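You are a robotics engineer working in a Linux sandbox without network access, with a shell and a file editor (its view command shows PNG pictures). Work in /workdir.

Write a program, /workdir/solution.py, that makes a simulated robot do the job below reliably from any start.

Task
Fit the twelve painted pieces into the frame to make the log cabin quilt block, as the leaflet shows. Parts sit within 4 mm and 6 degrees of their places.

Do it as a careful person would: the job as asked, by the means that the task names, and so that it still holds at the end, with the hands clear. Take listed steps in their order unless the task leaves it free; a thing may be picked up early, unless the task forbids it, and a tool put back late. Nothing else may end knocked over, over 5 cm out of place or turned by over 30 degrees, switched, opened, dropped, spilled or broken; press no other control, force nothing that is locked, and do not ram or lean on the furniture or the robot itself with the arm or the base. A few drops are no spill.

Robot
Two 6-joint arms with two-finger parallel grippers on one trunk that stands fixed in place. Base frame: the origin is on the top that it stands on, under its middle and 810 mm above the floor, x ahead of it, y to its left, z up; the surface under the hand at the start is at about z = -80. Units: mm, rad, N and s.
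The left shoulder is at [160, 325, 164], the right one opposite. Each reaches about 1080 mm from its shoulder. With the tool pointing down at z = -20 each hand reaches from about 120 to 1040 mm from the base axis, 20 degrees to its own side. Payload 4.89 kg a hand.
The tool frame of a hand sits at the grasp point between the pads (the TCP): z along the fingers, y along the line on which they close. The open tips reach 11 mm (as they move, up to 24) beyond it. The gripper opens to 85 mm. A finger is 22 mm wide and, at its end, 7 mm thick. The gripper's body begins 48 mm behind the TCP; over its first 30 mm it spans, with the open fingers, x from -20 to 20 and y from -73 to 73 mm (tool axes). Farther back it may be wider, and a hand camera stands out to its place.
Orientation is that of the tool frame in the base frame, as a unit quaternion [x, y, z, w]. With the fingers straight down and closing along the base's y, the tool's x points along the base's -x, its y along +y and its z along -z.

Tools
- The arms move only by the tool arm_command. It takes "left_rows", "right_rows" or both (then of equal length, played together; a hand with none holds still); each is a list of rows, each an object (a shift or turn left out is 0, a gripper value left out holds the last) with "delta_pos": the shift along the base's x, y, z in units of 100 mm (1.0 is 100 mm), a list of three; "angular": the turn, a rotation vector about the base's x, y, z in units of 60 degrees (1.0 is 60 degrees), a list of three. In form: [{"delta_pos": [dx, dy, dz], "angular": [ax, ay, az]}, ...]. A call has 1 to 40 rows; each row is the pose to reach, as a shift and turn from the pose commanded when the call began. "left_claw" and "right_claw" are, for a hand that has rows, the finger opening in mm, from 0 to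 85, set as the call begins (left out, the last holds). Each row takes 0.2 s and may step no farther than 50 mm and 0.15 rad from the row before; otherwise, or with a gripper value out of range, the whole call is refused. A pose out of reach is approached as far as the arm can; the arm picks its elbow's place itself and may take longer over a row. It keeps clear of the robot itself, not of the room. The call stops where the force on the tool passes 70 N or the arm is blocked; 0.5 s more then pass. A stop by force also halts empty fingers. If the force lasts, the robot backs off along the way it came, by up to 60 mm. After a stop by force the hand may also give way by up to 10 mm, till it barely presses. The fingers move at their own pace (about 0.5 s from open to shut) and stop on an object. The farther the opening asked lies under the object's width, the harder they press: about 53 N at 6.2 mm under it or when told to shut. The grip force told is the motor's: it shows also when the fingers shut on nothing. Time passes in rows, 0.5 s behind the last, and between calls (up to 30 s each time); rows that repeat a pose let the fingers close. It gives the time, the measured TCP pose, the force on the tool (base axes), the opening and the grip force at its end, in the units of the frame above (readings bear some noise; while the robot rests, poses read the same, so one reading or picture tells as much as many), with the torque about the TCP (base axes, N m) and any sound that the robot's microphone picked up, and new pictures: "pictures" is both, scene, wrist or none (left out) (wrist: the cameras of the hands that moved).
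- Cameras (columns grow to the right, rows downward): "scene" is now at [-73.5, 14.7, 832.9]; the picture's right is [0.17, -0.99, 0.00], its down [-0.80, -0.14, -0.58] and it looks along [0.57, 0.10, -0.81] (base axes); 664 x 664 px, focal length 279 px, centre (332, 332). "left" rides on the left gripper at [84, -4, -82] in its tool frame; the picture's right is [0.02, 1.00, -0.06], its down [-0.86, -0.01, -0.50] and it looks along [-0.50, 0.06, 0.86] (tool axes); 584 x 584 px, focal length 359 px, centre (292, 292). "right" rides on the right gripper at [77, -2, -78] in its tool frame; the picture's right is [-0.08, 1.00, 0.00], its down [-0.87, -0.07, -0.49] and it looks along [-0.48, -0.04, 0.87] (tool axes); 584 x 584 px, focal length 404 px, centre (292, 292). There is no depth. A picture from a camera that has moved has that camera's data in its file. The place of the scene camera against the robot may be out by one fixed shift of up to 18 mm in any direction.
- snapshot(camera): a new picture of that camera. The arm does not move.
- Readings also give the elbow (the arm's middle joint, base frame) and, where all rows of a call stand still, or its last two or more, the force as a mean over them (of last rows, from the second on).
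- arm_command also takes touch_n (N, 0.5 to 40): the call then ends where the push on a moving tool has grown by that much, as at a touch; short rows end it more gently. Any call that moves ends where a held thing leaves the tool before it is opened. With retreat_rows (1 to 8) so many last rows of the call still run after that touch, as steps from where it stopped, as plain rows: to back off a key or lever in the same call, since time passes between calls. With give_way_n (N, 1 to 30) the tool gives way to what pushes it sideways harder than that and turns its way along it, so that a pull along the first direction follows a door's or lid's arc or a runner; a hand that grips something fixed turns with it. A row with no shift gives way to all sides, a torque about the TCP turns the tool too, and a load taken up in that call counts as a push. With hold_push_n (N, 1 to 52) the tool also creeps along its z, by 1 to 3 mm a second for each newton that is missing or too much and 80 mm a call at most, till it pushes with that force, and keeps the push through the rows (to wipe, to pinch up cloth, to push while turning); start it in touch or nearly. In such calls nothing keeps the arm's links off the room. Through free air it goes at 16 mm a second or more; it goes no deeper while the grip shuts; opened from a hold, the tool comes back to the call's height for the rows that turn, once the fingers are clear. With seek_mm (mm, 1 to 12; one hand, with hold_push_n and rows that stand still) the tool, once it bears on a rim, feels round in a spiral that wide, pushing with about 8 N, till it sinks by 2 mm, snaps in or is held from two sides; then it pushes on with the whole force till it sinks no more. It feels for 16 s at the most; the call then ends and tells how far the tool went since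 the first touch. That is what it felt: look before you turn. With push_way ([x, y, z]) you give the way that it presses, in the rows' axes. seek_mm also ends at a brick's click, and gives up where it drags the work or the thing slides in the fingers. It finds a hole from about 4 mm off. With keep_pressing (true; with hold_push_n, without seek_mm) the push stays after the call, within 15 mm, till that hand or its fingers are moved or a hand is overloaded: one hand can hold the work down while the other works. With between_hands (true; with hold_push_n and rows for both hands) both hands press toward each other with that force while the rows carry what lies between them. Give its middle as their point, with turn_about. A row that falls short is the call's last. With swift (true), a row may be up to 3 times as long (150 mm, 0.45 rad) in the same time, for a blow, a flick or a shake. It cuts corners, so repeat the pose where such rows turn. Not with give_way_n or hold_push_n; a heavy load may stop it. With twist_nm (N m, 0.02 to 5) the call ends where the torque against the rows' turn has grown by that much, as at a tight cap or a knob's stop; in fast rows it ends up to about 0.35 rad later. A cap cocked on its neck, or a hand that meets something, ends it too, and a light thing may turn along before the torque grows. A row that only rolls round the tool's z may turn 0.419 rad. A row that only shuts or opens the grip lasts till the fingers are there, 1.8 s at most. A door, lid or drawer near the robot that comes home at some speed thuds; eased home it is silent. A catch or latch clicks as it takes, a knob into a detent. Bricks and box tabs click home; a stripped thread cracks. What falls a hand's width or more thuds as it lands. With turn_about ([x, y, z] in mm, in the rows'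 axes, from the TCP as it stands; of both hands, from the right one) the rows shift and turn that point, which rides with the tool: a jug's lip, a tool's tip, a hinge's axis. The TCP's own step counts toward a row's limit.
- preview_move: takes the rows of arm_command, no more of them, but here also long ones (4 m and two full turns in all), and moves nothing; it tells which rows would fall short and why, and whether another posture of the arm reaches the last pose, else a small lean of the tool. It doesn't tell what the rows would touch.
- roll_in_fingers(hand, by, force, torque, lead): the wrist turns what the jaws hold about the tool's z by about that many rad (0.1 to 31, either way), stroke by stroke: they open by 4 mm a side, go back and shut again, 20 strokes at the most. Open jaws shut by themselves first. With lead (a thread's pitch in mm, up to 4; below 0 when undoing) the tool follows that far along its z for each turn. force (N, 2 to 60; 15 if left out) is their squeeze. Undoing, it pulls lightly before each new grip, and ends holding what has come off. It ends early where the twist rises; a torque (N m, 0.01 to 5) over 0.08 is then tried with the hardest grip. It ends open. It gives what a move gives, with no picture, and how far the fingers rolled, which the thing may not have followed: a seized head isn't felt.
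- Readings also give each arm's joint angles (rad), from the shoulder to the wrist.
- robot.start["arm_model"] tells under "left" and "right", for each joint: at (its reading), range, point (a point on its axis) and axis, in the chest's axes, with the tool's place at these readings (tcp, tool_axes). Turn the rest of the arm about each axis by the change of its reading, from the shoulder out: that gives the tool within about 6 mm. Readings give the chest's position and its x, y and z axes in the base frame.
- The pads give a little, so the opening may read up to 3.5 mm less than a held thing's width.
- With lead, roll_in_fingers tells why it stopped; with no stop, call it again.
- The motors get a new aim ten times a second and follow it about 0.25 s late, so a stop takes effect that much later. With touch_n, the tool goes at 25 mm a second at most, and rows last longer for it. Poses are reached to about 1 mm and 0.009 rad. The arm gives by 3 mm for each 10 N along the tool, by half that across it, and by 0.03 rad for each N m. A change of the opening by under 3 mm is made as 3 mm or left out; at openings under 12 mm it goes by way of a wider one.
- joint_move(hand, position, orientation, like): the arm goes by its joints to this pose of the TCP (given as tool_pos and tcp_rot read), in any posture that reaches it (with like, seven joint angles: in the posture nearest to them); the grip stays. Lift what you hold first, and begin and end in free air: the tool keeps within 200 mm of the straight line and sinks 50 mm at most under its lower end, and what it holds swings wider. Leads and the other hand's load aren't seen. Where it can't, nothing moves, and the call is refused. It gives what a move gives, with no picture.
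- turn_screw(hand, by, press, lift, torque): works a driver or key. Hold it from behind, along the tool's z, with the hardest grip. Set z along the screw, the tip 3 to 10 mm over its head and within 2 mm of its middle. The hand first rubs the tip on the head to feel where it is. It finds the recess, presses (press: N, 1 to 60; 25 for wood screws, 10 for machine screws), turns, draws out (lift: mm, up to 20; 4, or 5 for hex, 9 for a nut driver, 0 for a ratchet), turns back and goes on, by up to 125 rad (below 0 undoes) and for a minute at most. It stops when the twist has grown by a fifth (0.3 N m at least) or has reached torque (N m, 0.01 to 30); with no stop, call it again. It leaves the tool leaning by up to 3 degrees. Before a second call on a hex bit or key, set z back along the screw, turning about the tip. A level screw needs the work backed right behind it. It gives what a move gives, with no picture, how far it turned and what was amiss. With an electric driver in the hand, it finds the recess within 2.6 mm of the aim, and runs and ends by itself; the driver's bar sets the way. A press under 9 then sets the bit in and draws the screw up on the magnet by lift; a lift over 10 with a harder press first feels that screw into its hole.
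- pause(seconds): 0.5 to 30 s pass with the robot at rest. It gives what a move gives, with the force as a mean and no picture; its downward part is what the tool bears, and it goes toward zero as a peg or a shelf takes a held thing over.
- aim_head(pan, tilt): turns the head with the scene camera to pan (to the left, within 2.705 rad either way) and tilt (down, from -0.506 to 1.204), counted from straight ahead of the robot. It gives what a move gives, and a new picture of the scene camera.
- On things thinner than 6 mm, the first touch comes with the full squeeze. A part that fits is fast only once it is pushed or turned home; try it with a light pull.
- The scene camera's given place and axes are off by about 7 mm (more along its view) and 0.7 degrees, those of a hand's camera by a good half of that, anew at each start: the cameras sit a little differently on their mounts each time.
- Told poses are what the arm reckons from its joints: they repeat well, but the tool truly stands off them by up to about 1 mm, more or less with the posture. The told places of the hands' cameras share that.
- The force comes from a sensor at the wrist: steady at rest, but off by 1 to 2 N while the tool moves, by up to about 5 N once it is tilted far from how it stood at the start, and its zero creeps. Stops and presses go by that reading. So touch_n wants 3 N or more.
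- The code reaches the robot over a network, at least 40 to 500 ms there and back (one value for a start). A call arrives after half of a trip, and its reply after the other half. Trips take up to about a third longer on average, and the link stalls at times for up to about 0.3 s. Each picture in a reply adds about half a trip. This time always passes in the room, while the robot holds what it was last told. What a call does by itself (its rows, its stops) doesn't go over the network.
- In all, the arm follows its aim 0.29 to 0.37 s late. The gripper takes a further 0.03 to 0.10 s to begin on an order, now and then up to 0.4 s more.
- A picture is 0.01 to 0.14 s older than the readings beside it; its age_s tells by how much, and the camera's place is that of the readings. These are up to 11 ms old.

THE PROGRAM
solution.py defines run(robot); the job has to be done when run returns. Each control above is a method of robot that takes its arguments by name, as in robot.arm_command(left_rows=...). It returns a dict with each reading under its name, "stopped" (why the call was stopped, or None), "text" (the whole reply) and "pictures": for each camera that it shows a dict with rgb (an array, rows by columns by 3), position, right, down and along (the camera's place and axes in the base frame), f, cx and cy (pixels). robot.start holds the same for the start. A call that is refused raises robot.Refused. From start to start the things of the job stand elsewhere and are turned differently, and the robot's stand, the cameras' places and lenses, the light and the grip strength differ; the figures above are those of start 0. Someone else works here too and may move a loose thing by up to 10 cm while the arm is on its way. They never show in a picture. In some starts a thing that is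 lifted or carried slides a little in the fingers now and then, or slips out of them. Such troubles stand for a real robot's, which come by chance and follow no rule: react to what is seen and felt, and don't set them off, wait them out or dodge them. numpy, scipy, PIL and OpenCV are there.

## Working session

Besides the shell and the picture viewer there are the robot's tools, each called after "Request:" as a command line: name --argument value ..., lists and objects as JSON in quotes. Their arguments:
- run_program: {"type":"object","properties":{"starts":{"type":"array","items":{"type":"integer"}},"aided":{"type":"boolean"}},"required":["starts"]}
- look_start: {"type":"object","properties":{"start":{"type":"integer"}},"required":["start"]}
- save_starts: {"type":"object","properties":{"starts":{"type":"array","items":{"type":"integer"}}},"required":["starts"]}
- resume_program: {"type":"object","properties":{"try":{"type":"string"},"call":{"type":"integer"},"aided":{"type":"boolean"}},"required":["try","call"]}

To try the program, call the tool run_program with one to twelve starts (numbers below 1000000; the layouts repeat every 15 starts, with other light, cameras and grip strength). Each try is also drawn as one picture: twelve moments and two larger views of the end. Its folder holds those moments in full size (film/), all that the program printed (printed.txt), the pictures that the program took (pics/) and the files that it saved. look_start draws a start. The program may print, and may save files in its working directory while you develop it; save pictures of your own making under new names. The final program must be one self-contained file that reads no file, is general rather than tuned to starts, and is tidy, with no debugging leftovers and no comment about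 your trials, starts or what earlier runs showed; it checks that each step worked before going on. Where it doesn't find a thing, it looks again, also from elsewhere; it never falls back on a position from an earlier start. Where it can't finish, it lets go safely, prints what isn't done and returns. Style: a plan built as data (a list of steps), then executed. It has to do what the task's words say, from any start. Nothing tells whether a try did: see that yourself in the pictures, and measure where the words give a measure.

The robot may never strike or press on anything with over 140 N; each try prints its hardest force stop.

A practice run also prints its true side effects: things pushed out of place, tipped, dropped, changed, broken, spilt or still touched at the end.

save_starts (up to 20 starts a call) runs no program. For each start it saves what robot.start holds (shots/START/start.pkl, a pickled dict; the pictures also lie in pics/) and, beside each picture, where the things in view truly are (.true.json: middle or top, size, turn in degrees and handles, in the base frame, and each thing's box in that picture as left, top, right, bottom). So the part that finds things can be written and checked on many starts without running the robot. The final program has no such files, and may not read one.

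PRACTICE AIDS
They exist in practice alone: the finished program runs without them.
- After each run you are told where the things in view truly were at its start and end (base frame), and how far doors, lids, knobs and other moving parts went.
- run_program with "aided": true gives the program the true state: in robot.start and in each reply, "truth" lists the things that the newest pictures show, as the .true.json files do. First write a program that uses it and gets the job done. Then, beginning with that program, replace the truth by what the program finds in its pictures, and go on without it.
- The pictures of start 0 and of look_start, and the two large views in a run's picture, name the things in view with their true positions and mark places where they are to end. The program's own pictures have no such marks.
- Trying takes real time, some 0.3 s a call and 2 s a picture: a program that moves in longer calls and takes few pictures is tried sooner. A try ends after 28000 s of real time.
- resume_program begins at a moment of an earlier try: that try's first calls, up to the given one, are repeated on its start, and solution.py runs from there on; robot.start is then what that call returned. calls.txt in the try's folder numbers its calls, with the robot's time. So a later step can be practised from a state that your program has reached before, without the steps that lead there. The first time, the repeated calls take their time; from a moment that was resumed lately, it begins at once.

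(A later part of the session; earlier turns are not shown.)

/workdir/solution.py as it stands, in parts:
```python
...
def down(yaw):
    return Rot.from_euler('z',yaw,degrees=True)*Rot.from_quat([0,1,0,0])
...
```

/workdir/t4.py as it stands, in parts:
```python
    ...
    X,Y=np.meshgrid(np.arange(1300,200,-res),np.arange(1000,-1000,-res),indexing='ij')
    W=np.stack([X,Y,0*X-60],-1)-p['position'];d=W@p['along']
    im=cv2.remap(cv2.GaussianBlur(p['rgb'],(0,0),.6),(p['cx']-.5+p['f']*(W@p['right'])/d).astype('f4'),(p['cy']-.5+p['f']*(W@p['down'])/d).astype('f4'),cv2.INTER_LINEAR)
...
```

```bash
mkdir -p /workdir/src; cd /workdir; cat > src/a_head.py <<'E'
"""Fits the twelve painted pieces into the frame to make the log cabin block.

One hand finds the frame, calibrates its camera on it and surveys the pieces. Round by round, as the
leaflet shows, it takes each piece by its top edge, slides it against the growing block and sets it down.
Lengths are in mm and angles in rad. Sizes of the kit are nominal and are multiplied by the measured scale.
"""
from dataclasses import dataclass, replace
from itertools import product

import cv2
import numpy as np
from scipy import ndimage
from scipy.spatial.transform import Rotation

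UNIT, PLAY, THICK, BEVEL = 24.0, 0.5, 18.0, 0.3
RIM_IN, RIM_OUT, JIG_OUT = 84.0, 102.0, 115.0       # half widths
RIM_TOP, TABLE_TOP = 7.0, -13.0                     # heights over the frame's floor
ROUGH_TOP = -45.0                                   # about where the centre square's top is, before it is measured
HIGH = 270.0                                        # a TCP height that clears everything on the table

UP = np.array([0.0, 0.0, 1.0])
EAST, SOUTH, WEST, NORTH = (1, 0), (0, -1), (-1, 0), (0, 1)     # in the frame, with its hanger to the north


@dataclass(frozen=True)
class Piece:
    name: str
    units: int      # its length
    blue: bool
    side: tuple     # the side of the block that it is laid against
    slot: tuple     # its middle, in units from the centre square


PIECES = [
    Piece("white square", 1, False, EAST, (1, 0)),
    Piece("white strip", 2, False, SOUTH, (0.5, -1)),
    Piece("short light blue strip", 2, True, WEST, (-1, -0.5)),
    Piece("long light blue strip", 3, True, NORTH, (0, 1)),
    Piece("short cream strip", 3, False, EAST, (2, 0)),
    Piece("long cream strip", 4, False, SOUTH, (0.5, -2)),
    Piece("short blue strip", 4, True, WEST, (-2, -0.5)),
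    Piece("long blue strip", 5, True, NORTH, (0, 2)),
    Piece("short grey strip", 5, False, EAST, (3, 0)),
    Piece("long grey strip", 6, False, SOUTH, (0.5, -3)),
    Piece("short navy strip", 6, True, WEST, (-3, -0.5)),
    Piece("long navy strip", 7, True, NORTH, (0, 3)),
]


class Trouble(Exception):
    """A step did not work."""


# ---------------------------------------------------------------- geometry

def turn(vector):
    return cv2.Rodrigues(np.asarray(vector, float))[0]


def turn_vector(matrix):
    return Rotation.from_matrix(matrix).as_rotvec()


def unit(v):
    return v / np.maximum(np.linalg.norm(v, axis=-1, keepdims=True), 1e-9)


def heading(angle):
    return np.array([np.cos(angle), np.sin(angle), 0.0])


def bearing(v):
    return np.arctan2(v[1], v[0])


def wrap(angle, period=2 * np.pi):
    return (angle + period / 2) % period - period / 2


def swing(a, b):
    """The shortest turn, as a vector, that takes direction a to direction b."""
    axis = np.cross(a, b)
    return unit(axis) * np.arctan2(np.linalg.norm(axis), a @ b)


@dataclass(frozen=True)
class Pose:
    at: np.ndarray
    axes: np.ndarray

    def world(self, points):
        return np.asarray(points, float) @ self.axes.T + self.at

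    def local(self, points):
        return (points - self.at) @ self.axes

    def shifted(self, by):
        return replace(self, at=self.at + by)

    def carries(self, other):
        """A pose given in this one's axes, in the base frame."""
        return replace(other, at=self.world(other.at), axes=self.axes @ other.axes)

    def sees(self, other):
        """A pose given in the base frame, in this one's axes."""
        return replace(other, at=self.local(other.at), axes=self.axes.T @ other.axes)


@dataclass(frozen=True)
class Box(Pose):
    """A cuboid with x along its length and z up."""
    half: np.ndarray

    @property
    def top(self):
        return self.world([0, 0, self.half[2]])

    @property
    def tilt(self):
        return np.arccos(min(1.0, self.axes[2, 2]))

    def corners(self):
        return self.world(np.array(list(product((-1, 1), repeat=3))) * self.half)

    def distance(self, points):
        """How far points lie outside; below zero inside."""
        beyond = np.abs(self.local(points)) - self.half
        return np.linalg.norm(np.maximum(beyond, 0), axis=-1) + np.minimum(beyond.max(-1), 0)

    def hides(self, eye, points):
        """Which of the points the box hides from the eye."""
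        start = self.local(points)
        ray = self.local(eye) - start + 1e-9
        a, b = (-self.half - start) / ray, (self.half - start) / ray
        return np.maximum(np.minimum(a, b).max(-1), 0) < np.maximum(a, b).min(-1)


def hand_axes(yaw, lean=(0.0, 0.0, 0.0)):
    """The tool pointing down with its camera looking toward yaw, then leant by a turn vector."""
    return turn(lean) @ turn(UP * yaw) @ np.diag([-1.0, 1.0, -1.0])


def yaw_and_lean(axes):
    lean = swing(-UP, axes[:, 2])
    return bearing(turn(-lean) @ -axes[:, 0]), lean


def tip_reach(opening):
    """How far the finger tips stand beyond the TCP."""
    return np.interp(opening, [0, 15, 25, 35, 50, 65, 75, 85], [23.7, 24.0, 23.7, 22.9, 20.9, 17.4, 14.3, 10.7])
E
cat > src/b_arm.py <<'E'
# ---------------------------------------------------------------- the arm

class Arm:
    """One arm: what it can reach without touching the leaflet, and its moves."""

    def __init__(self, robot, side):
        self.robot, self.side, self.reply = robot, side, robot.start
        model = robot.start["arm_model"][side]
        joints, across = np.array(model["point"]), np.array(model["axis"][1])
        self.base = joints[0] + robot.start["chest position"]
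        self.links = [np.linalg.norm(np.cross(joints[i + 1] - joints[i], across)) for i in (2, 3, 5)]
        self.offsets = [(joints[i] - joints[0]) @ across for i in (1, 4, 5)]
        self.hand_length = np.linalg.norm(model["tcp"] - joints[6])
        self.aim = self.pose
        self.mount = np.zeros(6)    # the camera's shift and turn against its given place
        self.leaflet = None
        self.load = None            # the held piece, in the tool's axes

    def reading(self, name):
        return self.reply[f"{self.side}_{name}"]

    @property
    def pose(self):
        return Pose(np.array(self.reading("tool_pos")), Rotation.from_quat(self.reading("tcp_rot")).as_matrix())

    def posture(self, pose):
        """The arm's heading, the wrist's roll and balls (x, y, z, radius) around the arm; None out of reach."""
        upper, fore, wrist = self.links
        tool = pose.axes[:, 2]
        hub = pose.at - self.hand_length * tool
        radius = np.linalg.norm((hub - self.base)[:2])
        if radius < 230:
            return None
        swivel = bearing(hub - self.base) - np.arcsin(self.offsets[2] / radius)
        ahead, across = heading(swivel), heading(swivel + np.pi / 2)
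        link = unit(np.cross(tool, across))
        knuckle = hub - wrist * link - self.offsets[2] * across
        span = np.linalg.norm(knuckle - self.base)
        roll = np.arctan2(np.cross(link, pose.axes[:, 0]) @ tool, -link @ pose.axes[:, 0])
        if not 170 < span < upper + fore - 4 or abs(roll) > 2.97:
            return None
        rise = np.arctan2((knuckle - self.base)[2], (knuckle - self.base) @ ahead)
        rise += np.arccos((upper ** 2 + span ** 2 - fore ** 2) / (2 * upper * span))
        elbow = self.base + upper * (np.cos(rise) * ahead + np.sin(rise) * UP)
        rods = [(self.base + self.offsets[0] * across, elbow + self.offsets[0] * across, 62, 8),
                (elbow, elbow + self.offsets[0] * across, 68, 3),
                (elbow + self.offsets[1] * across, knuckle + self.offsets[1] * across, 46, 12),
                (knuckle - 0.15 * self.offsets[2] * across, knuckle + self.offsets[2] * across, 50, 5),
                (hub - (wrist + 25) * link, hub, 50, 4),
                (hub - 25 * tool, pose.world([0, 0, -90]), 46, 6),
                (pose.world([0, -48, -55]), pose.world([0, 48, -55]), 27, 4),
                (pose.world([0, -22, -5]), pose.world([0, 22, -5]), 18, 3),
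                (pose.world([50, 0, -105]), pose.world([88, 0, -92]), 34, 2)]
        balls = np.vstack([np.linspace([*a, size], [*b, size], n) for a, b, size, n in rods])
        return swivel, roll, balls

    def room(self, pose):
        """The arm's least distance to the leaflet and to the tables; below zero where the pose won't do."""
        posture = self.posture(pose)
        if posture is None:
            return -1.0
        centres, sizes = posture[2][:, :3], posture[2][:, 3]
        ground = np.where(np.linalg.norm((centres - self.base)[:, :2], axis=1) < 260, 0.0, ROUGH_TOP - 10)
        room = 3 * np.delete(centres[:, 2] - sizes - ground, np.s_[-9:-2]).min()
        if self.leaflet is not None:
            room = min(room, (self.leaflet.distance(centres) - sizes).min())
            if self.load is not None:
                room = min(room, self.leaflet.distance(pose.carries(self.load).corners()).min() + 8)
        return room

    def line(self, start, goal, step=40.0):
        """Poses from start to goal, easing in and out, rolling the way that the wrist allows."""
        (yaw, lean), (end_yaw, end_lean) = yaw_and_lean(start.axes), yaw_and_lean(goal.axes)
        a, b = self.posture(start), self.posture(goal)
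        rolled = b[0] + b[1] - a[0] - a[1] if a and b else 0.0
        by = rolled + wrap(end_yaw - yaw - rolled)
        count = max(np.linalg.norm(goal.at - start.at) / step, (abs(by) + np.linalg.norm(end_lean - lean)) / 0.14)
        paces = [0.4] + [1.0] * int(count + 0.2) + [0.4] if count > 0.4 else [1.0]
        return [Pose(start.at + t * (goal.at - start.at), hand_axes(yaw + t * by, lean + t * (end_lean - lean)))
                for t in np.cumsum(paces) / sum(paces)]

    def play(self, poses, claw=None, picture=False, **options):
        """Runs through the poses and settles. Tells whether the arm got to the end unstopped."""
        poses = poses + poses[-1:]
        if claw is not None:
            options[f"{self.side}_claw"] = float(claw)
        while poses:
            count = 40
            if any(np.linalg.norm(turn_vector(p.axes @ self.aim.axes.T)) > 2.9 for p in poses[:40]):
                count = 20
            batch, poses = poses[:count], poses[count:]
            options[f"{self.side}_rows"] = [
                {"delta_pos": ((p.at - self.aim.at) / 100).tolist(),
                 "angular": (turn_vector(p.axes @ self.aim.axes.T) / (np.pi / 3)).tolist()} for p in batch]
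            self.reply = self.robot.arm_command(pictures="wrist" if picture and not poses else "none", **options)
            self.aim = batch[-1]
            if self.reply["stopped"] or np.linalg.norm(self.pose.at - self.aim.at) > 6:
                self.aim = self.pose
                return False
        return True

    def move(self, *goals, step=40.0, **options):
        poses = [self.aim]
        for goal in goals:
            poses += self.line(poses[-1], goal, step)
        return self.play(poses[1:], **options)

    def set_claw(self, opening, **options):
        self.play([self.aim] * 3, claw=opening, **options)

    def travel(self, goal, hub, **options):
        """Goes to a pose in free air: straight if that is clear, else by way of the hub, where it may turn."""
        start = self.aim
        upright = [hand_axes(yaw_and_lean(pose.axes)[0]) for pose in (start, goal)]
        ways = [[]]
        for at in (hub, hub + 100 * UP):
            ways += [[Pose(at, goal.axes)], [Pose(at, start.axes)], [Pose(at, axes) for axes in upright],
                     [Pose(at, hand_axes(bearing(hub - self.base)))]]
        wanted = min(self.room(start), self.room(goal), 23.0) - 3
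        best = None
        for way in ways:
            stops = [start, *way, goal]
            poses = [pose for a, b in zip(stops, stops[1:]) for pose in self.line(a, b)]
            room = min(self.room(pose) for pose in poses)
            if best is None or room > best[0]:
                best = room, poses
            if room >= max(wanted, 0):
                break
        if best[0] < min(wanted, 0):
            raise Trouble("no clear way for the arm")
        if not self.play(best[1], **options):
            raise Trouble(f"the arm was held up: {self.reply['stopped']}")

    def view(self):
        """The hand camera's picture of this moment."""
        if self.side not in self.reply["pictures"]:
            self.play([self.aim], picture=True)
        return View(self.reply["pictures"][self.side], self.mount, self.pose, self.reading("width"))
E
cat > src/c_view.py <<'E'
# ---------------------------------------------------------------- pictures and edges

def sample(image, pixels):
    """An image's values at pixel positions of any shape."""
    flat = pixels.reshape(-1, 2).astype(np.float32)
    rows = np.pad(flat, ((0, 1024 - len(flat) % 1024), (0, 0))).reshape(-1, 1024, 2)
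    values = cv2.remap(image, rows, None, cv2.INTER_LINEAR, borderMode=cv2.BORDER_REPLICATE)
    return values.reshape(-1, *image.shape[2:])[:len(flat)].reshape(*pixels.shape[:-1], *image.shape[2:])


class View:
    """A picture, with the place that it was taken from."""

    def __init__(self, shot, mount=np.zeros(6), tool=None, opening=0.0):
        self.mount, self.tool, self.opening = mount, tool, opening
        self.given = Pose(np.array(shot["position"]), np.stack([shot["right"], shot["down"], shot["along"]], 1))
        self.focal, self.centre = shot["f"], np.array([shot["cx"], shot["cy"]]) - 0.5
        rgb = cv2.GaussianBlur(shot["rgb"].astype(np.float32), (0, 0), 0.7)
        self.rgb = rgb * np.float32(100 / np.percentile(rgb, 75))
        self.log = np.log(self.rgb + 8)

    def camera(self, mount=None):
        mount = self.mount if mount is None else mount
        return self.given.carries(Pose(mount[:3], turn(mount[3:])))

    def project(self, points, mount=None):
        local = self.camera(mount).local(points)
        return local[..., :2] / np.maximum(local[..., 2:], 1.0) * self.focal + self.centre

    def on_level(self, pixels, z):
        """The points at height z that show at these pixels."""
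        camera = self.camera()
        flat = (pixels - self.centre) / self.focal
        rays = np.concatenate([flat, np.ones_like(flat[..., :1])], -1) @ camera.axes.T
        return camera.at + rays * (z - camera.at[2]) / np.minimum(rays[..., 2:], -1e-3)

    def past_gripper(self):
        """A mask of the pixels that the gripper doesn't hide."""
        mask = np.ones(self.rgb.shape[:2], np.float32)
        mask[:3], mask[-3:], mask[:, :3], mask[:, -3:] = 0, 0, 0, 0
        if self.tool is not None:
            pad, tip = self.opening / 2, tip_reach(self.opening)
            cuts = [(12, pad - 0.7, pad + 8, tip + 1), (12, pad - 0.7, pad + 17, tip - 16),
                    (14, pad - 0.7, pad + 21, tip - 38), (21, pad - 0.7, pad + 30, tip - 44),
                    (21, pad / 3, 66, -52), (30, 0, 66, -56), (38, 0, 66, -85)]
            for side, ends in product((-1, 1), zip(cuts, cuts[1:])):
                corners = [(s * x, side * y, z) for x, *ys, z in ends for y in ys for s in (-1, 1)]
                pixels = self.project(self.tool.world(corners))
                cv2.fillConvexPoly(mask, cv2.convexHull(pixels.round().astype(np.int32)), 0.0)
        return mask

    def shows(self, points):
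        if getattr(self, "masked_for", None) != tuple(self.mount):
            self.mask, self.masked_for = self.past_gripper(), tuple(self.mount)
        return sample(self.mask, self.project(points)) > 0.99

    def colour(self, points):
        """The logarithms of red, green and blue at these points."""
        return sample(self.log, self.project(points))

    def across(self, points, tangents):
        """The pixels of points on edges, and the edges' normals in the picture."""
        pixels = self.project(points)
        return pixels, unit(self.project(points + tangents) - pixels)[..., ::-1] * [1, -1]

    def contrast(self, points, tangents, width=1.2):
        """The step in colour across edges at these points."""
        pixels, normals = self.across(points, tangents)
        return sample(self.log, pixels + width * normals) - sample(self.log, pixels - width * normals)

    def find_edges(self, points, tangents, reach):
        """The strongest edge within so many pixels of each point: its pixel, its normal and whether there is one."""
        pixels, normals = self.across(points, tangents)
        offsets = np.arange(-reach - 1, reach + 1.01, 0.5)
        grid = pixels[:, None] + offsets[:, None] * normals[:, None]
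        along = (normals[:, ::-1] * [1, -1])[:, None]
        profile = np.mean([sample(self.rgb, grid + s * along) for s in (-2, -1, 0, 1, 2)], 0)
        slope = np.linalg.norm(profile[:, 2:] - profile[:, :-2], axis=-1)
        peaks = (slope[:, 1:-1] >= slope[:, :-2]) & (slope[:, 1:-1] > slope[:, 2:])
        merit = peaks * slope[:, 1:-1] * np.exp(-0.7 * (offsets[2:-2] / reach) ** 2)
        rows, best = np.arange(len(points)), merit.argmax(1) + 1
        before, peak, after = (slope[rows, best + i] for i in (-1, 0, 1))
        offset = offsets[best + 1] + 0.25 * (before - after) / np.minimum(before - 2 * peak + after, -1e-6)
        return pixels + offset[:, None] * normals, normals, (merit.max(1) > 0) & (peak > 2.0)


def solve(misses, guess, centre, spread, scale):
    """Robust least squares of misses in pixels, with a Gaussian prior on the unknowns."""
    x = np.array(guess, float)
    for _ in range(3):
        miss = misses(x)
        slopes = np.stack([(misses(x + step) - miss) / 1e-3 for step in np.diag(spread * 1e-3)], 1)
        weighted = slopes.T / (1 + (miss / scale) ** 2) ** 2 / (1 + scale) ** 2
        x -= spread * np.linalg.solve(weighted @ slopes + np.eye(len(x)), weighted @ miss + (x - centre) / spread)
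    return x


def fit_edges(views, edges, pixels_of, guess, spread, reaches, centre=None):
    """Draws a model onto the edges in the pictures.

    edges(x, view) gives the model's visible edge points: as keys, as points and their tangents.
    pixels_of(x, view, keys) tells where they show. Returns the unknowns and the share of points on an edge.
    """
    x, spread = np.array(guess, float), np.array(spread, float)
    centre = x.copy() if centre is None else centre
    for reach in reaches:
        found, count = [], 0
        for view in views:
            keys, points, tangents = edges(x, view)
            if len(keys):
                pixels, normals, good = view.find_edges(points, tangents, reach)
                found.append((view, keys[good], pixels[good], normals[good]))
                count += len(keys)
        if not found:
            return x, 0.0

        def misses(trial):
            return np.concatenate([((pixels_of(trial, v, k) - p) * n).sum(1) for v, k, p, n in found])

        x = solve(misses, x, centre, spread, reach / 2)
    return x, (np.abs(misses(x)) < 1.0).sum() / count


def level_grid(centre, reach, step, z):
    offsets = np.arange(-reach, reach + step / 2, step)
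    x, y = np.meshgrid(centre[0] + offsets, centre[1] + offsets, indexing="ij")
    return np.stack([x, y, np.full_like(x, z)], -1)


def ring(image, radius, count=16):
    """For each pixel, the image's values on a circle around it."""
    return np.stack([ndimage.shift(image, np.round(radius * heading(a)[:2]), order=0, mode="nearest")
                     for a in np.arange(count) * 2 * np.pi / count])


def peaks_of(score, grid, least, apart, count):
    score, found = score.copy(), []
    while len(found) < count and score.max() > least:
        found.append(grid[np.unravel_index(score.argmax(), score.shape)])
        score[np.linalg.norm(grid - found[-1], axis=-1) < apart] = least
    return found
E
cat > src/d_frame.py <<'E'
# ---------------------------------------------------------------- the frame

YELLOW, WARM = np.array([0.5, 0.5, -1.0]), np.array([1.0, -0.5, -0.5])


@dataclass(frozen=True)
class Frame(Pose):
    """The middle of the frame's floor, with y toward the hanger."""
    scale: float

    def point(self, nominal):
        return self.world(np.asarray(nominal, float) * self.scale)

    def level(self, nominal):
        return self.at[2] + nominal * self.scale

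    def box(self, middle, half):
        return Box(self.point(middle), self.axes, np.array(half) * self.scale)

    @property
    def centre_square(self):
        return self.box([0, 0, THICK / 2], np.array([UNIT - PLAY, UNIT - PLAY, THICK]) / 2)


def frame_edges():
    """Points and tangents on the top edges of the rim and of the centre square."""
    points, tangents = [], []
    for half, z, count in ((RIM_OUT - BEVEL, RIM_TOP - BEVEL, 24), (RIM_IN + BEVEL, RIM_TOP - BEVEL, 24),
                           ((UNIT - PLAY) / 2 - BEVEL, THICK - BEVEL, 8)):
        for angle in np.arange(4) * np.pi / 2:
            along = heading(angle + np.pi / 2)
            points += [half * (heading(angle) + t * along) + z * UP for t in np.linspace(-0.8, 0.8, count)]
            tangents += [along] * count
    return np.array(points), np.array(tangents)


def likely_frames(view):
    """Places in a scene picture that look like a wooden square with a yellow dot, the best first."""
    step = 8.0
    grid = level_grid([700, 0], 1000, step, ROUGH_TOP - 15)
    colour = view.colour(grid)
    warm, bright = colour @ WARM, colour @ [0.5, 0.5, -0.7]
    inside = np.concatenate([ring(warm, 40 / step), ring(warm, 80 / step)])
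    square = np.percentile(inside, 20, axis=0) - np.percentile(ring(warm, 175 / step), 70, axis=0)
    dot = bright - np.percentile(ring(bright, 45 / step), 85, axis=0)
    ahead = view.shows(grid) & (grid[..., 0] > 250) & (grid[..., 0] < 1150)
    return peaks_of(np.minimum(square, dot) * ahead, grid, 0.08, 200, 3)


def find_centre_square(view, near, reach):
    """Where a hand camera shows a yellow square with a blue drop, the best first."""
    grid = level_grid(near, reach, 1.0, near[2])
    yellow = ndimage.gaussian_filter(view.colour(grid) @ YELLOW, 1.0)
    around = np.percentile(ring(yellow, 8.5), 25, axis=0)
    score = np.minimum(around - yellow, 2 * (around - np.median(ring(yellow, 30), axis=0)))
    return peaks_of(score * view.shows(grid), grid, 0.25, 30, 3)


def find_frame(view, near):
    """The frame as one picture shows it, up to quarter turns; None if it isn't there."""
    points, tangents = frame_edges()
    best, merit = None, 0.55
    for top in find_centre_square(view, near, 300):
        for yaw, scale in product(np.radians(np.arange(0, 90, 1.0)), np.arange(0.84, 1.17, 0.015)):
            frame = Frame(top - THICK * scale * UP, turn(yaw * UP), scale)
            steps = np.linalg.norm(view.contrast(frame.point(points), tangents @ frame.axes.T, 2.5), axis=-1)
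            score = np.minimum(steps / 0.4, 1).mean()
            if score > merit:
                best, merit = frame, score
    return best


def frame_from(x):
    return Frame(x[:3], turn(x[3] * UP), x[4])


def align_camera(frame, views, tops, mount):
    """A first estimate of the camera's mount, from the centre square as seen with the hand turned several ways."""
    pixels = [view.project(top) for view, top in zip(views, tops)]

    def misses(x):
        return 3 * np.concatenate([view.project(x[:3], x[3:]) - p for view, p in zip(views, pixels)])

    guess = np.r_[frame.centre_square.top, mount]
    x = solve(misses, guess, guess, np.r_[50, 50, 8, MOUNT_SPREAD] * 50, 50)
    mount[:] = x[3:]
    return frame.shifted(x[:3] - guess[:3])


MOUNT_SPREAD = np.array([4, 4, 6, 0.006, 0.006, 0.006])


def fit_frame(frame, views, mount, reaches, top=None):
    """Fits the frame and the camera's mount to the pictures. top: the centre square's height, once felt."""
    points, tangents = frame_edges()
    points = points - THICK * UP

    def edges(x, view):
        trial = frame_from(x)
        shown = view.shows(trial.point(points))
        return points[shown], trial.point(points[shown]), tangents[shown] @ trial.axes.T

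    def pixels_of(x, view, keys):
        return view.project(frame_from(x).point(keys), x[5:])

    x = np.r_[frame.centre_square.top, bearing(frame.axes[:, 0]), frame.scale, mount]
    centre = np.r_[x[:2], ROUGH_TOP if top is None else top, x[3], 1.0, np.zeros(6)]
    spread = np.r_[50, 50, 10 if top is None else 0.02, 0.3, 0.1, MOUNT_SPREAD]
    for reach in reaches:
        x, share = fit_edges(views, edges, pixels_of, x, spread, [reach], centre)
        mount[:] = x[5:]
    return frame_from(x).shifted(-THICK * x[4] * UP), share
E
cat > dev_tail.py <<'E'


class _Log:
    def __init__(s, robot):
        s._r = robot; s.log = [('start', {}, robot.start)]; s.start = robot.start; s.Refused = robot.Refused
    def __getattr__(s, n):
        f = getattr(s._r, n)
        def g(**k):
            r = f(**k); s.log.append((n, k, r)); return r
        return g
_run = run
def run(robot):
    import pickle, builtins, time
    r = _Log(robot)
    globals()['print'] = lambda *a: builtins.print(f'[{len(r.log)-1}]', *a)
    np.set_printoptions(precision=2, suppress=True, linewidth=170)
    try:
        _run(r)
    finally:
        pickle.dump(r.log, open('log.pkl', 'wb'))
        builtins.print('cpu', round(time.process_time()), '\n' * 0)
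E
cat > collect.py <<'E'
def look_pose(arm, target, distance, yaw):
    sight = np.array([82.0, 0, -80]) + distance * np.array([-np.sin(0.35), 0, np.cos(0.35)])
    out = heading(bearing(target - arm.base))
    for lean in np.radians([0, 10, 20, 30, 40]):
        axes = hand_axes(yaw, np.cross(out, UP) * lean)
        pose = Pose(target - axes @ sight, axes)
        if arm.room(pose) > 15: return pose
    raise Trouble('no pose')

def run(robot):
    near = likely_frames(View(robot.start['pictures']['scene']))[0]; near[2] = ROUGH_TOP
    arms = sorted((Arm(robot, s) for s in ('left', 'right')), key=lambda a: np.linalg.norm(a.base - near))
    arm, idle = arms
    for a in arms: a.move(a.aim.shifted(UP * (HIGH - a.aim.at[2])))
    at = idle.base + 360 * heading(bearing(idle.aim.at - idle.base)); at[2] = HIGH
    idle.move(Pose(at, idle.aim.axes))
    out = bearing(near - arm.base)
    def look(t, d, yaw, **k):
        arm.travel(look_pose(arm, t, d, out + yaw), near + 200 * UP, picture=True, **k); return arm.view()
    views = [look(near, 420, 0)]
    frame = find_frame(views[0], near); print(frame.at, frame.scale)
    top = frame.centre_square.top
    views += [look(top, 380, -1.57), look(top, 300, 1.57)]
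    tops = [find_centre_square(v, top, 60)[0] for v in views]; print(tops)
    frame = align_camera(frame, views, tops, arm.mount); print(frame.at, arm.mount)
    def fit(reaches, top=None):
        f, sh = fit_frame(frame, views, arm.mount, reaches, top)
        print(f.at, round(f.scale, 4), round(np.degrees(bearing(f.axes[:, 0])), 2), arm.mount * [1, 1, 1, 1e3, 1e3, 1e3], round(sh, 2)); return f
    frame = fit([6, 5, 4, 3, 2])
    top = frame.centre_square.top
    for a, yaw in ((2.7, .6), (-2.7, -.3), (-.4, -.3), (.4, .3)):
        views.append(look(top + 220 * heading(out + a), 370, yaw))
    frame = fit([5, 4, 3, 2])
    top = frame.centre_square.top
    views += [look(top, 170, -1.57), look(top, 170, 1.57)]
    frame = fit([5, 4, 3, 2])
    p = Pose(frame.centre_square.top + UP * (23.7 + 20), arm.aim.axes)
    arm.move(p, claw=0)
    print(arm.move(p.shifted(-40 * UP), step=2, touch_n=4), arm.pose.at, arm.reading('contact_force'))
    frame = fit([2, 2, 1.5, 1.5], arm.pose.at[2] - 23.7)
    arm.move(p)
    for a, yaw in ((3.14, 1.57), (-1.57, -1.57), (0, -1)):
        look(top + (200 if a != -1.57 else 150) * heading(out + a), 270 if a != -1.57 else 330, yaw, claw=40)
E
cat src/a_head.py src/b_arm.py src/c_view.py src/d_frame.py collect.py dev_tail.py > solution.py
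python3 - <<'E'
from solution import *
import pickle
class R: pass
for s in (0,5):
    r=R();r.start=pickle.load(open(f'shots/{s}/start.pkl','rb'))
    for side in('left','right'):
        a=Arm(r,side);p=a.posture(a.pose);print(a.links,a.offsets,a.hand_length,p[0],p[1],p[2][11],a.reading('elbow'),a.reading('joint angles'),a.room(a.pose))
P=pickle.load(open('runs/005_start5/P.pkl','rb'))
m=np.array([5.433,-0.571,4.271,0,0.007,0.003]);ims=[]
for n in (1,18,20,22):
    a.reply=P[n];a.mount=m;v=a.view();im=np.clip(v.rgb*2+20,0,255).astype('u1');k=v.past_gripper()
    im[cv2.Canny((k*255).astype('u1'),1,2)>0]=[255,0,0];ims.append(im[290:])
cv2.imwrite('v/a.png',np.vstack([np.hstack(ims[:2]),np.hstack(ims[2:])])[...,::-1])
import time;t=time.time();a.reply=P[1];a.mount=m*0;print(find_frame(a.view(),np.array([780,-260,-45.])),time.time()-t)
E
```

```text
[np.float64(424.991586312282), np.float64(391.9810207367936), np.float64(141.45961653368533)] [np.float64(-138.04889), np.float64(-7.053380000000012), np.float64(-133.99903000000003)] 142.0001760562289 0.8044007487909136 -0.806401747323108 [ 33.43775658 382.0385052  586.73534212  46.        ] [32.1, 381.2, 585.9] [-0.805, -0.113, 0.0, 1.953, 1.84, 1.571, -0.806] 306.59999999999997
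[np.float64(425.0094891155241), np.float64(391.958835390963), np.float64(141.46624827873114)] [np.float64(138.02517999999998), np.float64(7.00793999999998), np.float64(133.98803999999998)] 142.0001760562289 0.5492098145161168 -0.5492089240271247 [ 221.41829172 -313.19277212  542.58573618   46.        ] [219.1, -314.2, 544.0] [0.55, 0.466, 0.0, 1.388, 1.852, 1.571, 0.55] 306.59999999999997
[np.float64(425.0527701139161), np.float64(391.97784870815843), np.float64(141.38765947052661)] [np.float64(-138.01886), np.float64(-6.959339999999999), np.float64(-133.92144)] 142.1 -0.41099948660333563 0.4109994866033358 [196.59766985 352.88928808 560.84683131  46.        ] [183.9, 358.1, 566.0] [0.412, 0.332, 0.0, 1.623, 1.955, 1.571, 0.412] 306.0
[np.float64(425.02951105410654), np.float64(392.0165910252814), np.float64(141.39637838020673)] [np.float64(137.95193), np.float64(7.071729999999978), np.float64(134.00310000000002)] 142.10007037295938 -0.6281990153217196 0.6301990146550533 [  58.29096076 -410.06351424  588.97183551   46.        ] [59.1, -410.9, 588.9] [-0.628, -0.014, 0.0, 1.826, 1.813, 1.571, -0.628] 306.0
Frame(at=array([ 784.  , -266.  ,  -64.17]), axes=array([[ 0.08715574, -0.9961947 ,  0.        ],
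       [ 0.9961947 ,  0.08715574,  0.        ],
       [ 0.        ,  0.        ,  1.        ]]), scale=np.float64(1.0650000000000002)) 0.9783370494842529
```

View /workdir/v/a.png

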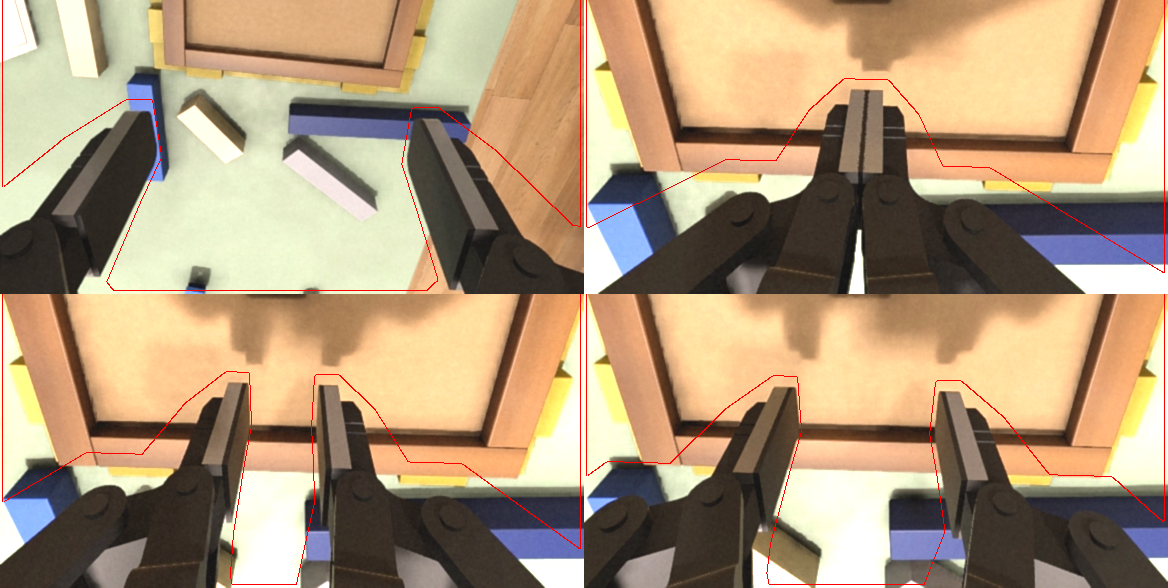

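```bash
cd /workdir; python3 - <<'E'
s=open('src/b_arm.py').read()
s=s.replace("for i in (2, 3, 5)]\n","for i in (2, 3)]\n        self.links.append(abs((joints[6] - joints[5]) @ model[\"axis\"][5]))\n")
s=s.replace('np.linalg.norm(model["tcp"] - joints[6])','abs((model["tcp"] - joints[5]) @ model["axis"][6])')
open('src/b_arm.py','w').write(s)
E
cat src/a_head.py src/b_arm.py src/c_view.py src/d_frame.py collect.py dev_tail.py > solution.py
python3 - <<'E'
from solution import *
import pickle
class R: pass
P=pickle.load(open('runs/005_start5/P.pkl','rb'))
r=R();r.start=P[0];a=Arm(r,'right');print(a.links,a.hand_length)
for n in (0,4,8,10,14):
    a.reply=P[n];p=a.posture(a.pose);print(np.round(p[:2],3),p[2][11].round(),a.reading('elbow'),a.reading('joint angles'),a.room(a.pose))
E
```

```text
[np.float64(425.02951105410654), np.float64(392.0165910252814), np.float64(100.00737999999996)] 242.0634
[-0.628  0.63 ] [  60. -411.  589.   46.] [59.1, -410.9, 588.9] [-0.628, -0.014, 0.0, 1.826, 1.813, 1.571, -0.628] 306.0
[0.035 2.933] [ 310. -404.  507.   46.] [310.0, -404.0, 506.7] [0.035, 0.63, 0.0, 1.293, 1.922, 1.571, -2.932] 306.0
[ 0.13  -1.703] [ 441. -363.  343.   46.] [441.1, -362.9, 342.9] [0.129, 1.136, 0.0, 0.778, 2.082, 1.593, 1.702] 261.6113972665763
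[ 0.207 -0.993] [ 447. -331.  315.   46.] [446.9, -331.0, 315.2] [0.208, 1.208, 0.0, 0.628, 2.005, 1.611, 0.991] 263.84060029322086
[ 0.246 -0.194] [ 426. -320.  355.   46.] [426.9, -319.9, 354.9] [0.246, 1.105, 0.0, 1.234, 3.023, 1.73, 0.194] -15.172557987063357
```

Request:
run_program --starts '[0,6]' --aided true

```text
start 0: the program ran to its end; ended at 65 s after 21 calls; force stops 0; side effects: none; picture: runs/008_start0/film.png
truly, at the start (base frame, mm): painted square middle [850.0, 310.0, -72.0], turned -171.0 degrees; painted strip middle [566.0, 353.0, -72.0], turned 147.0 degrees; painted strip middle [968.0, 407.0, -72.0], turned -87.0 degrees; painted strip middle [413.0, 277.0, -72.0], turned -167.0 degrees; painted strip middle [996.0, 737.0, -72.0], turned 41.0 degrees; painted strip middle [1027.0, 660.0, -72.0], turned 76.0 degrees; painted strip middle [493.0, 439.0, -72.0], turned -130.0 degrees; painted strip middle [962.0, 498.0, -72.0], turned -138.0 degrees; painted strip middle [850.0, 667.0, -72.0], turned -42.0 degrees; painted strip middle [590.0, 542.0, -72.0], turned -139.0 degrees; painted strip middle [679.0, 187.0, -72.0], turned 75.0 degrees; painted strip middle [913.0, 553.0, -72.0], turned -153.0 degrees; block leaflet middle [921.0, 146.0, 52.0], turned -130.0 degrees
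truly, at the end (base frame, mm): painted square middle [850.0, 310.0, -72.0], turned -171.0 degrees; painted strip middle [566.0, 353.0, -72.0], turned 147.0 degrees; painted strip middle [968.0, 407.0, -72.0], turned -87.0 degrees; painted strip middle [413.0, 277.0, -72.0], turned -167.0 degrees; painted strip middle [1027.0, 660.0, -72.0], turned 76.0 degrees; painted strip middle [493.0, 439.0, -72.0], turned -130.0 degrees; painted strip middle [962.0, 498.0, -72.0], turned -138.0 degrees; painted strip middle [679.0, 187.0, -72.0], turned 75.0 degrees; painted strip middle [913.0, 553.0, -72.0], turned -153.0 degrees; block frame middle [746.0, 429.0, -64.0], turned -139.0 degrees; block leaflet middle [921.0, 146.0, 52.0], turned -130.0 degrees; raindrop guide middle [1204.0, 726.0, -67.0], turned 33.0 degrees
[4] [736.   437.   -60.93] 0.885
[7] [array([736., 437., -45.]), array([735., 438., -45.]), array([739., 436., -45.])]
[7] [736.72 437.38 -66.53] [ 4.54  0.89 -1.65  0.   -0.01 -0.  ]
[7] [737.92 436.56 -64.62] 0.9237 40.59 [ 2.1   0.27 -0.58  4.18 -1.68 -0.85] 0.9
[11] [737.79 436.58 -66.71] 0.9307 40.58 [ 2.75  0.18 -1.45  5.48 -3.39 -0.55] 0.91
[14] [737.75 436.59 -67.21] 0.9311 40.56 [ 2.6   0.6  -0.82  7.06 -3.28 -0.2 ] 0.91
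[16] False [737.3 437.1 -27.9] [0.1, 0.2, 1.1]
[16] [737.76 436.61 -68.37] 0.9316 40.56 [ 2.54  0.06  0.11  7.17 -3.3  -0.22] 0.92
cpu 2

start 6: the program ran to its end; ended at 66 s after 21 calls; force stops 0; side effects: none; picture: runs/008_start6/film.png
truly, at the start (base frame, mm): painted square middle [572.0, -230.0, -68.0], turned -85.0 degrees; painted strip middle [714.0, -98.0, -68.0], turned 168.0 degrees; painted strip middle [901.0, -297.0, -68.0], turned -151.0 degrees; painted strip middle [580.0, -378.0, -68.0], turned 62.0 degrees; painted strip middle [964.0, -424.0, -68.0], turned -135.0 degrees; painted strip middle [865.0, -91.0, -68.0], turned 164.0 degrees; painted strip middle [441.0, -201.0, -68.0], turned -1.0 degrees; painted strip middle [936.0, -357.0, -68.0], turned 173.0 degrees; painted strip middle [968.0, -165.0, -68.0], turned -168.0 degrees; painted strip middle [603.0, -80.0, -68.0], turned 6.0 degrees; painted strip middle [759.0, -431.0, -68.0], turned -165.0 degrees; painted strip middle [1086.0, -302.0, -68.0], turned -65.0 degrees; block leaflet middle [667.0, -608.0, 65.0], turned -179.0 degrees
truly, at the end (base frame, mm): painted square middle [572.0, -230.0, -68.0], turned -85.0 degrees; painted strip middle [714.0, -98.0, -68.0], turned 168.0 degrees; painted strip middle [901.0, -297.0, -68.0], turned -151.0 degrees; painted strip middle [964.0, -424.0, -68.0], turned -135.0 degrees; painted strip middle [865.0, -91.0, -68.0], turned 164.0 degrees; painted strip middle [441.0, -201.0, -68.0], turned -1.0 degrees; painted strip middle [936.0, -357.0, -68.0], turned 173.0 degrees; painted strip middle [968.0, -165.0, -68.0], turned -168.0 degrees; painted strip middle [603.0, -80.0, -68.0], turned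 6.0 degrees; painted strip middle [1086.0, -302.0, -68.0], turned -65.0 degrees; block frame middle [740.0, -261.0, -60.0], turned 177.0 degrees; knob spacer middle [1209.0, -205.0, -71.0], turned -3.0 degrees; knob spacer middle [1264.0, -208.0, -71.0], turned -3.0 degrees; hoop weight middle [1267.0, -153.0, -69.0], turned -3.0 degrees; raindrop guide middle [1276.0, -365.0, -64.0], turned -11.0 degrees; hoop weight middle [1322.0, -156.0, -69.0], turned -3.0 degrees
[4] [ 741.   -246.    -62.01] 0.9450000000000001
[7] [array([ 741., -246.,  -45.]), array([ 740., -248.,  -45.]), array([ 739., -247.,  -45.])]
[7] [ 739.44 -247.12  -61.39] [-0.01  1.76  2.39  0.01 -0.    0.  ]
[7] [ 739.36 -248.97  -59.81] 0.9134 86.8 [-1.01 -1.   -0.45  1.27  0.68  0.07] 0.9
[11] [ 739.4  -248.95  -62.98] 0.9279 86.81 [-0.11 -2.48 -3.6  -0.38 -1.25 -0.82] 0.93
[14] [ 739.83 -249.14  -62.91] 0.9284 86.79 [-2.02 -1.63 -3.77  1.01  2.33  0.55] 0.93
[16] False [ 739.6 -249.3  -24.3] [0.9, 0.1, 1.0]
[16] [ 739.85 -249.14  -64.71] 0.9285 86.78 [-1.96 -2.41 -2.16  1.02  1.91  0.68] 0.96
cpu 2
```

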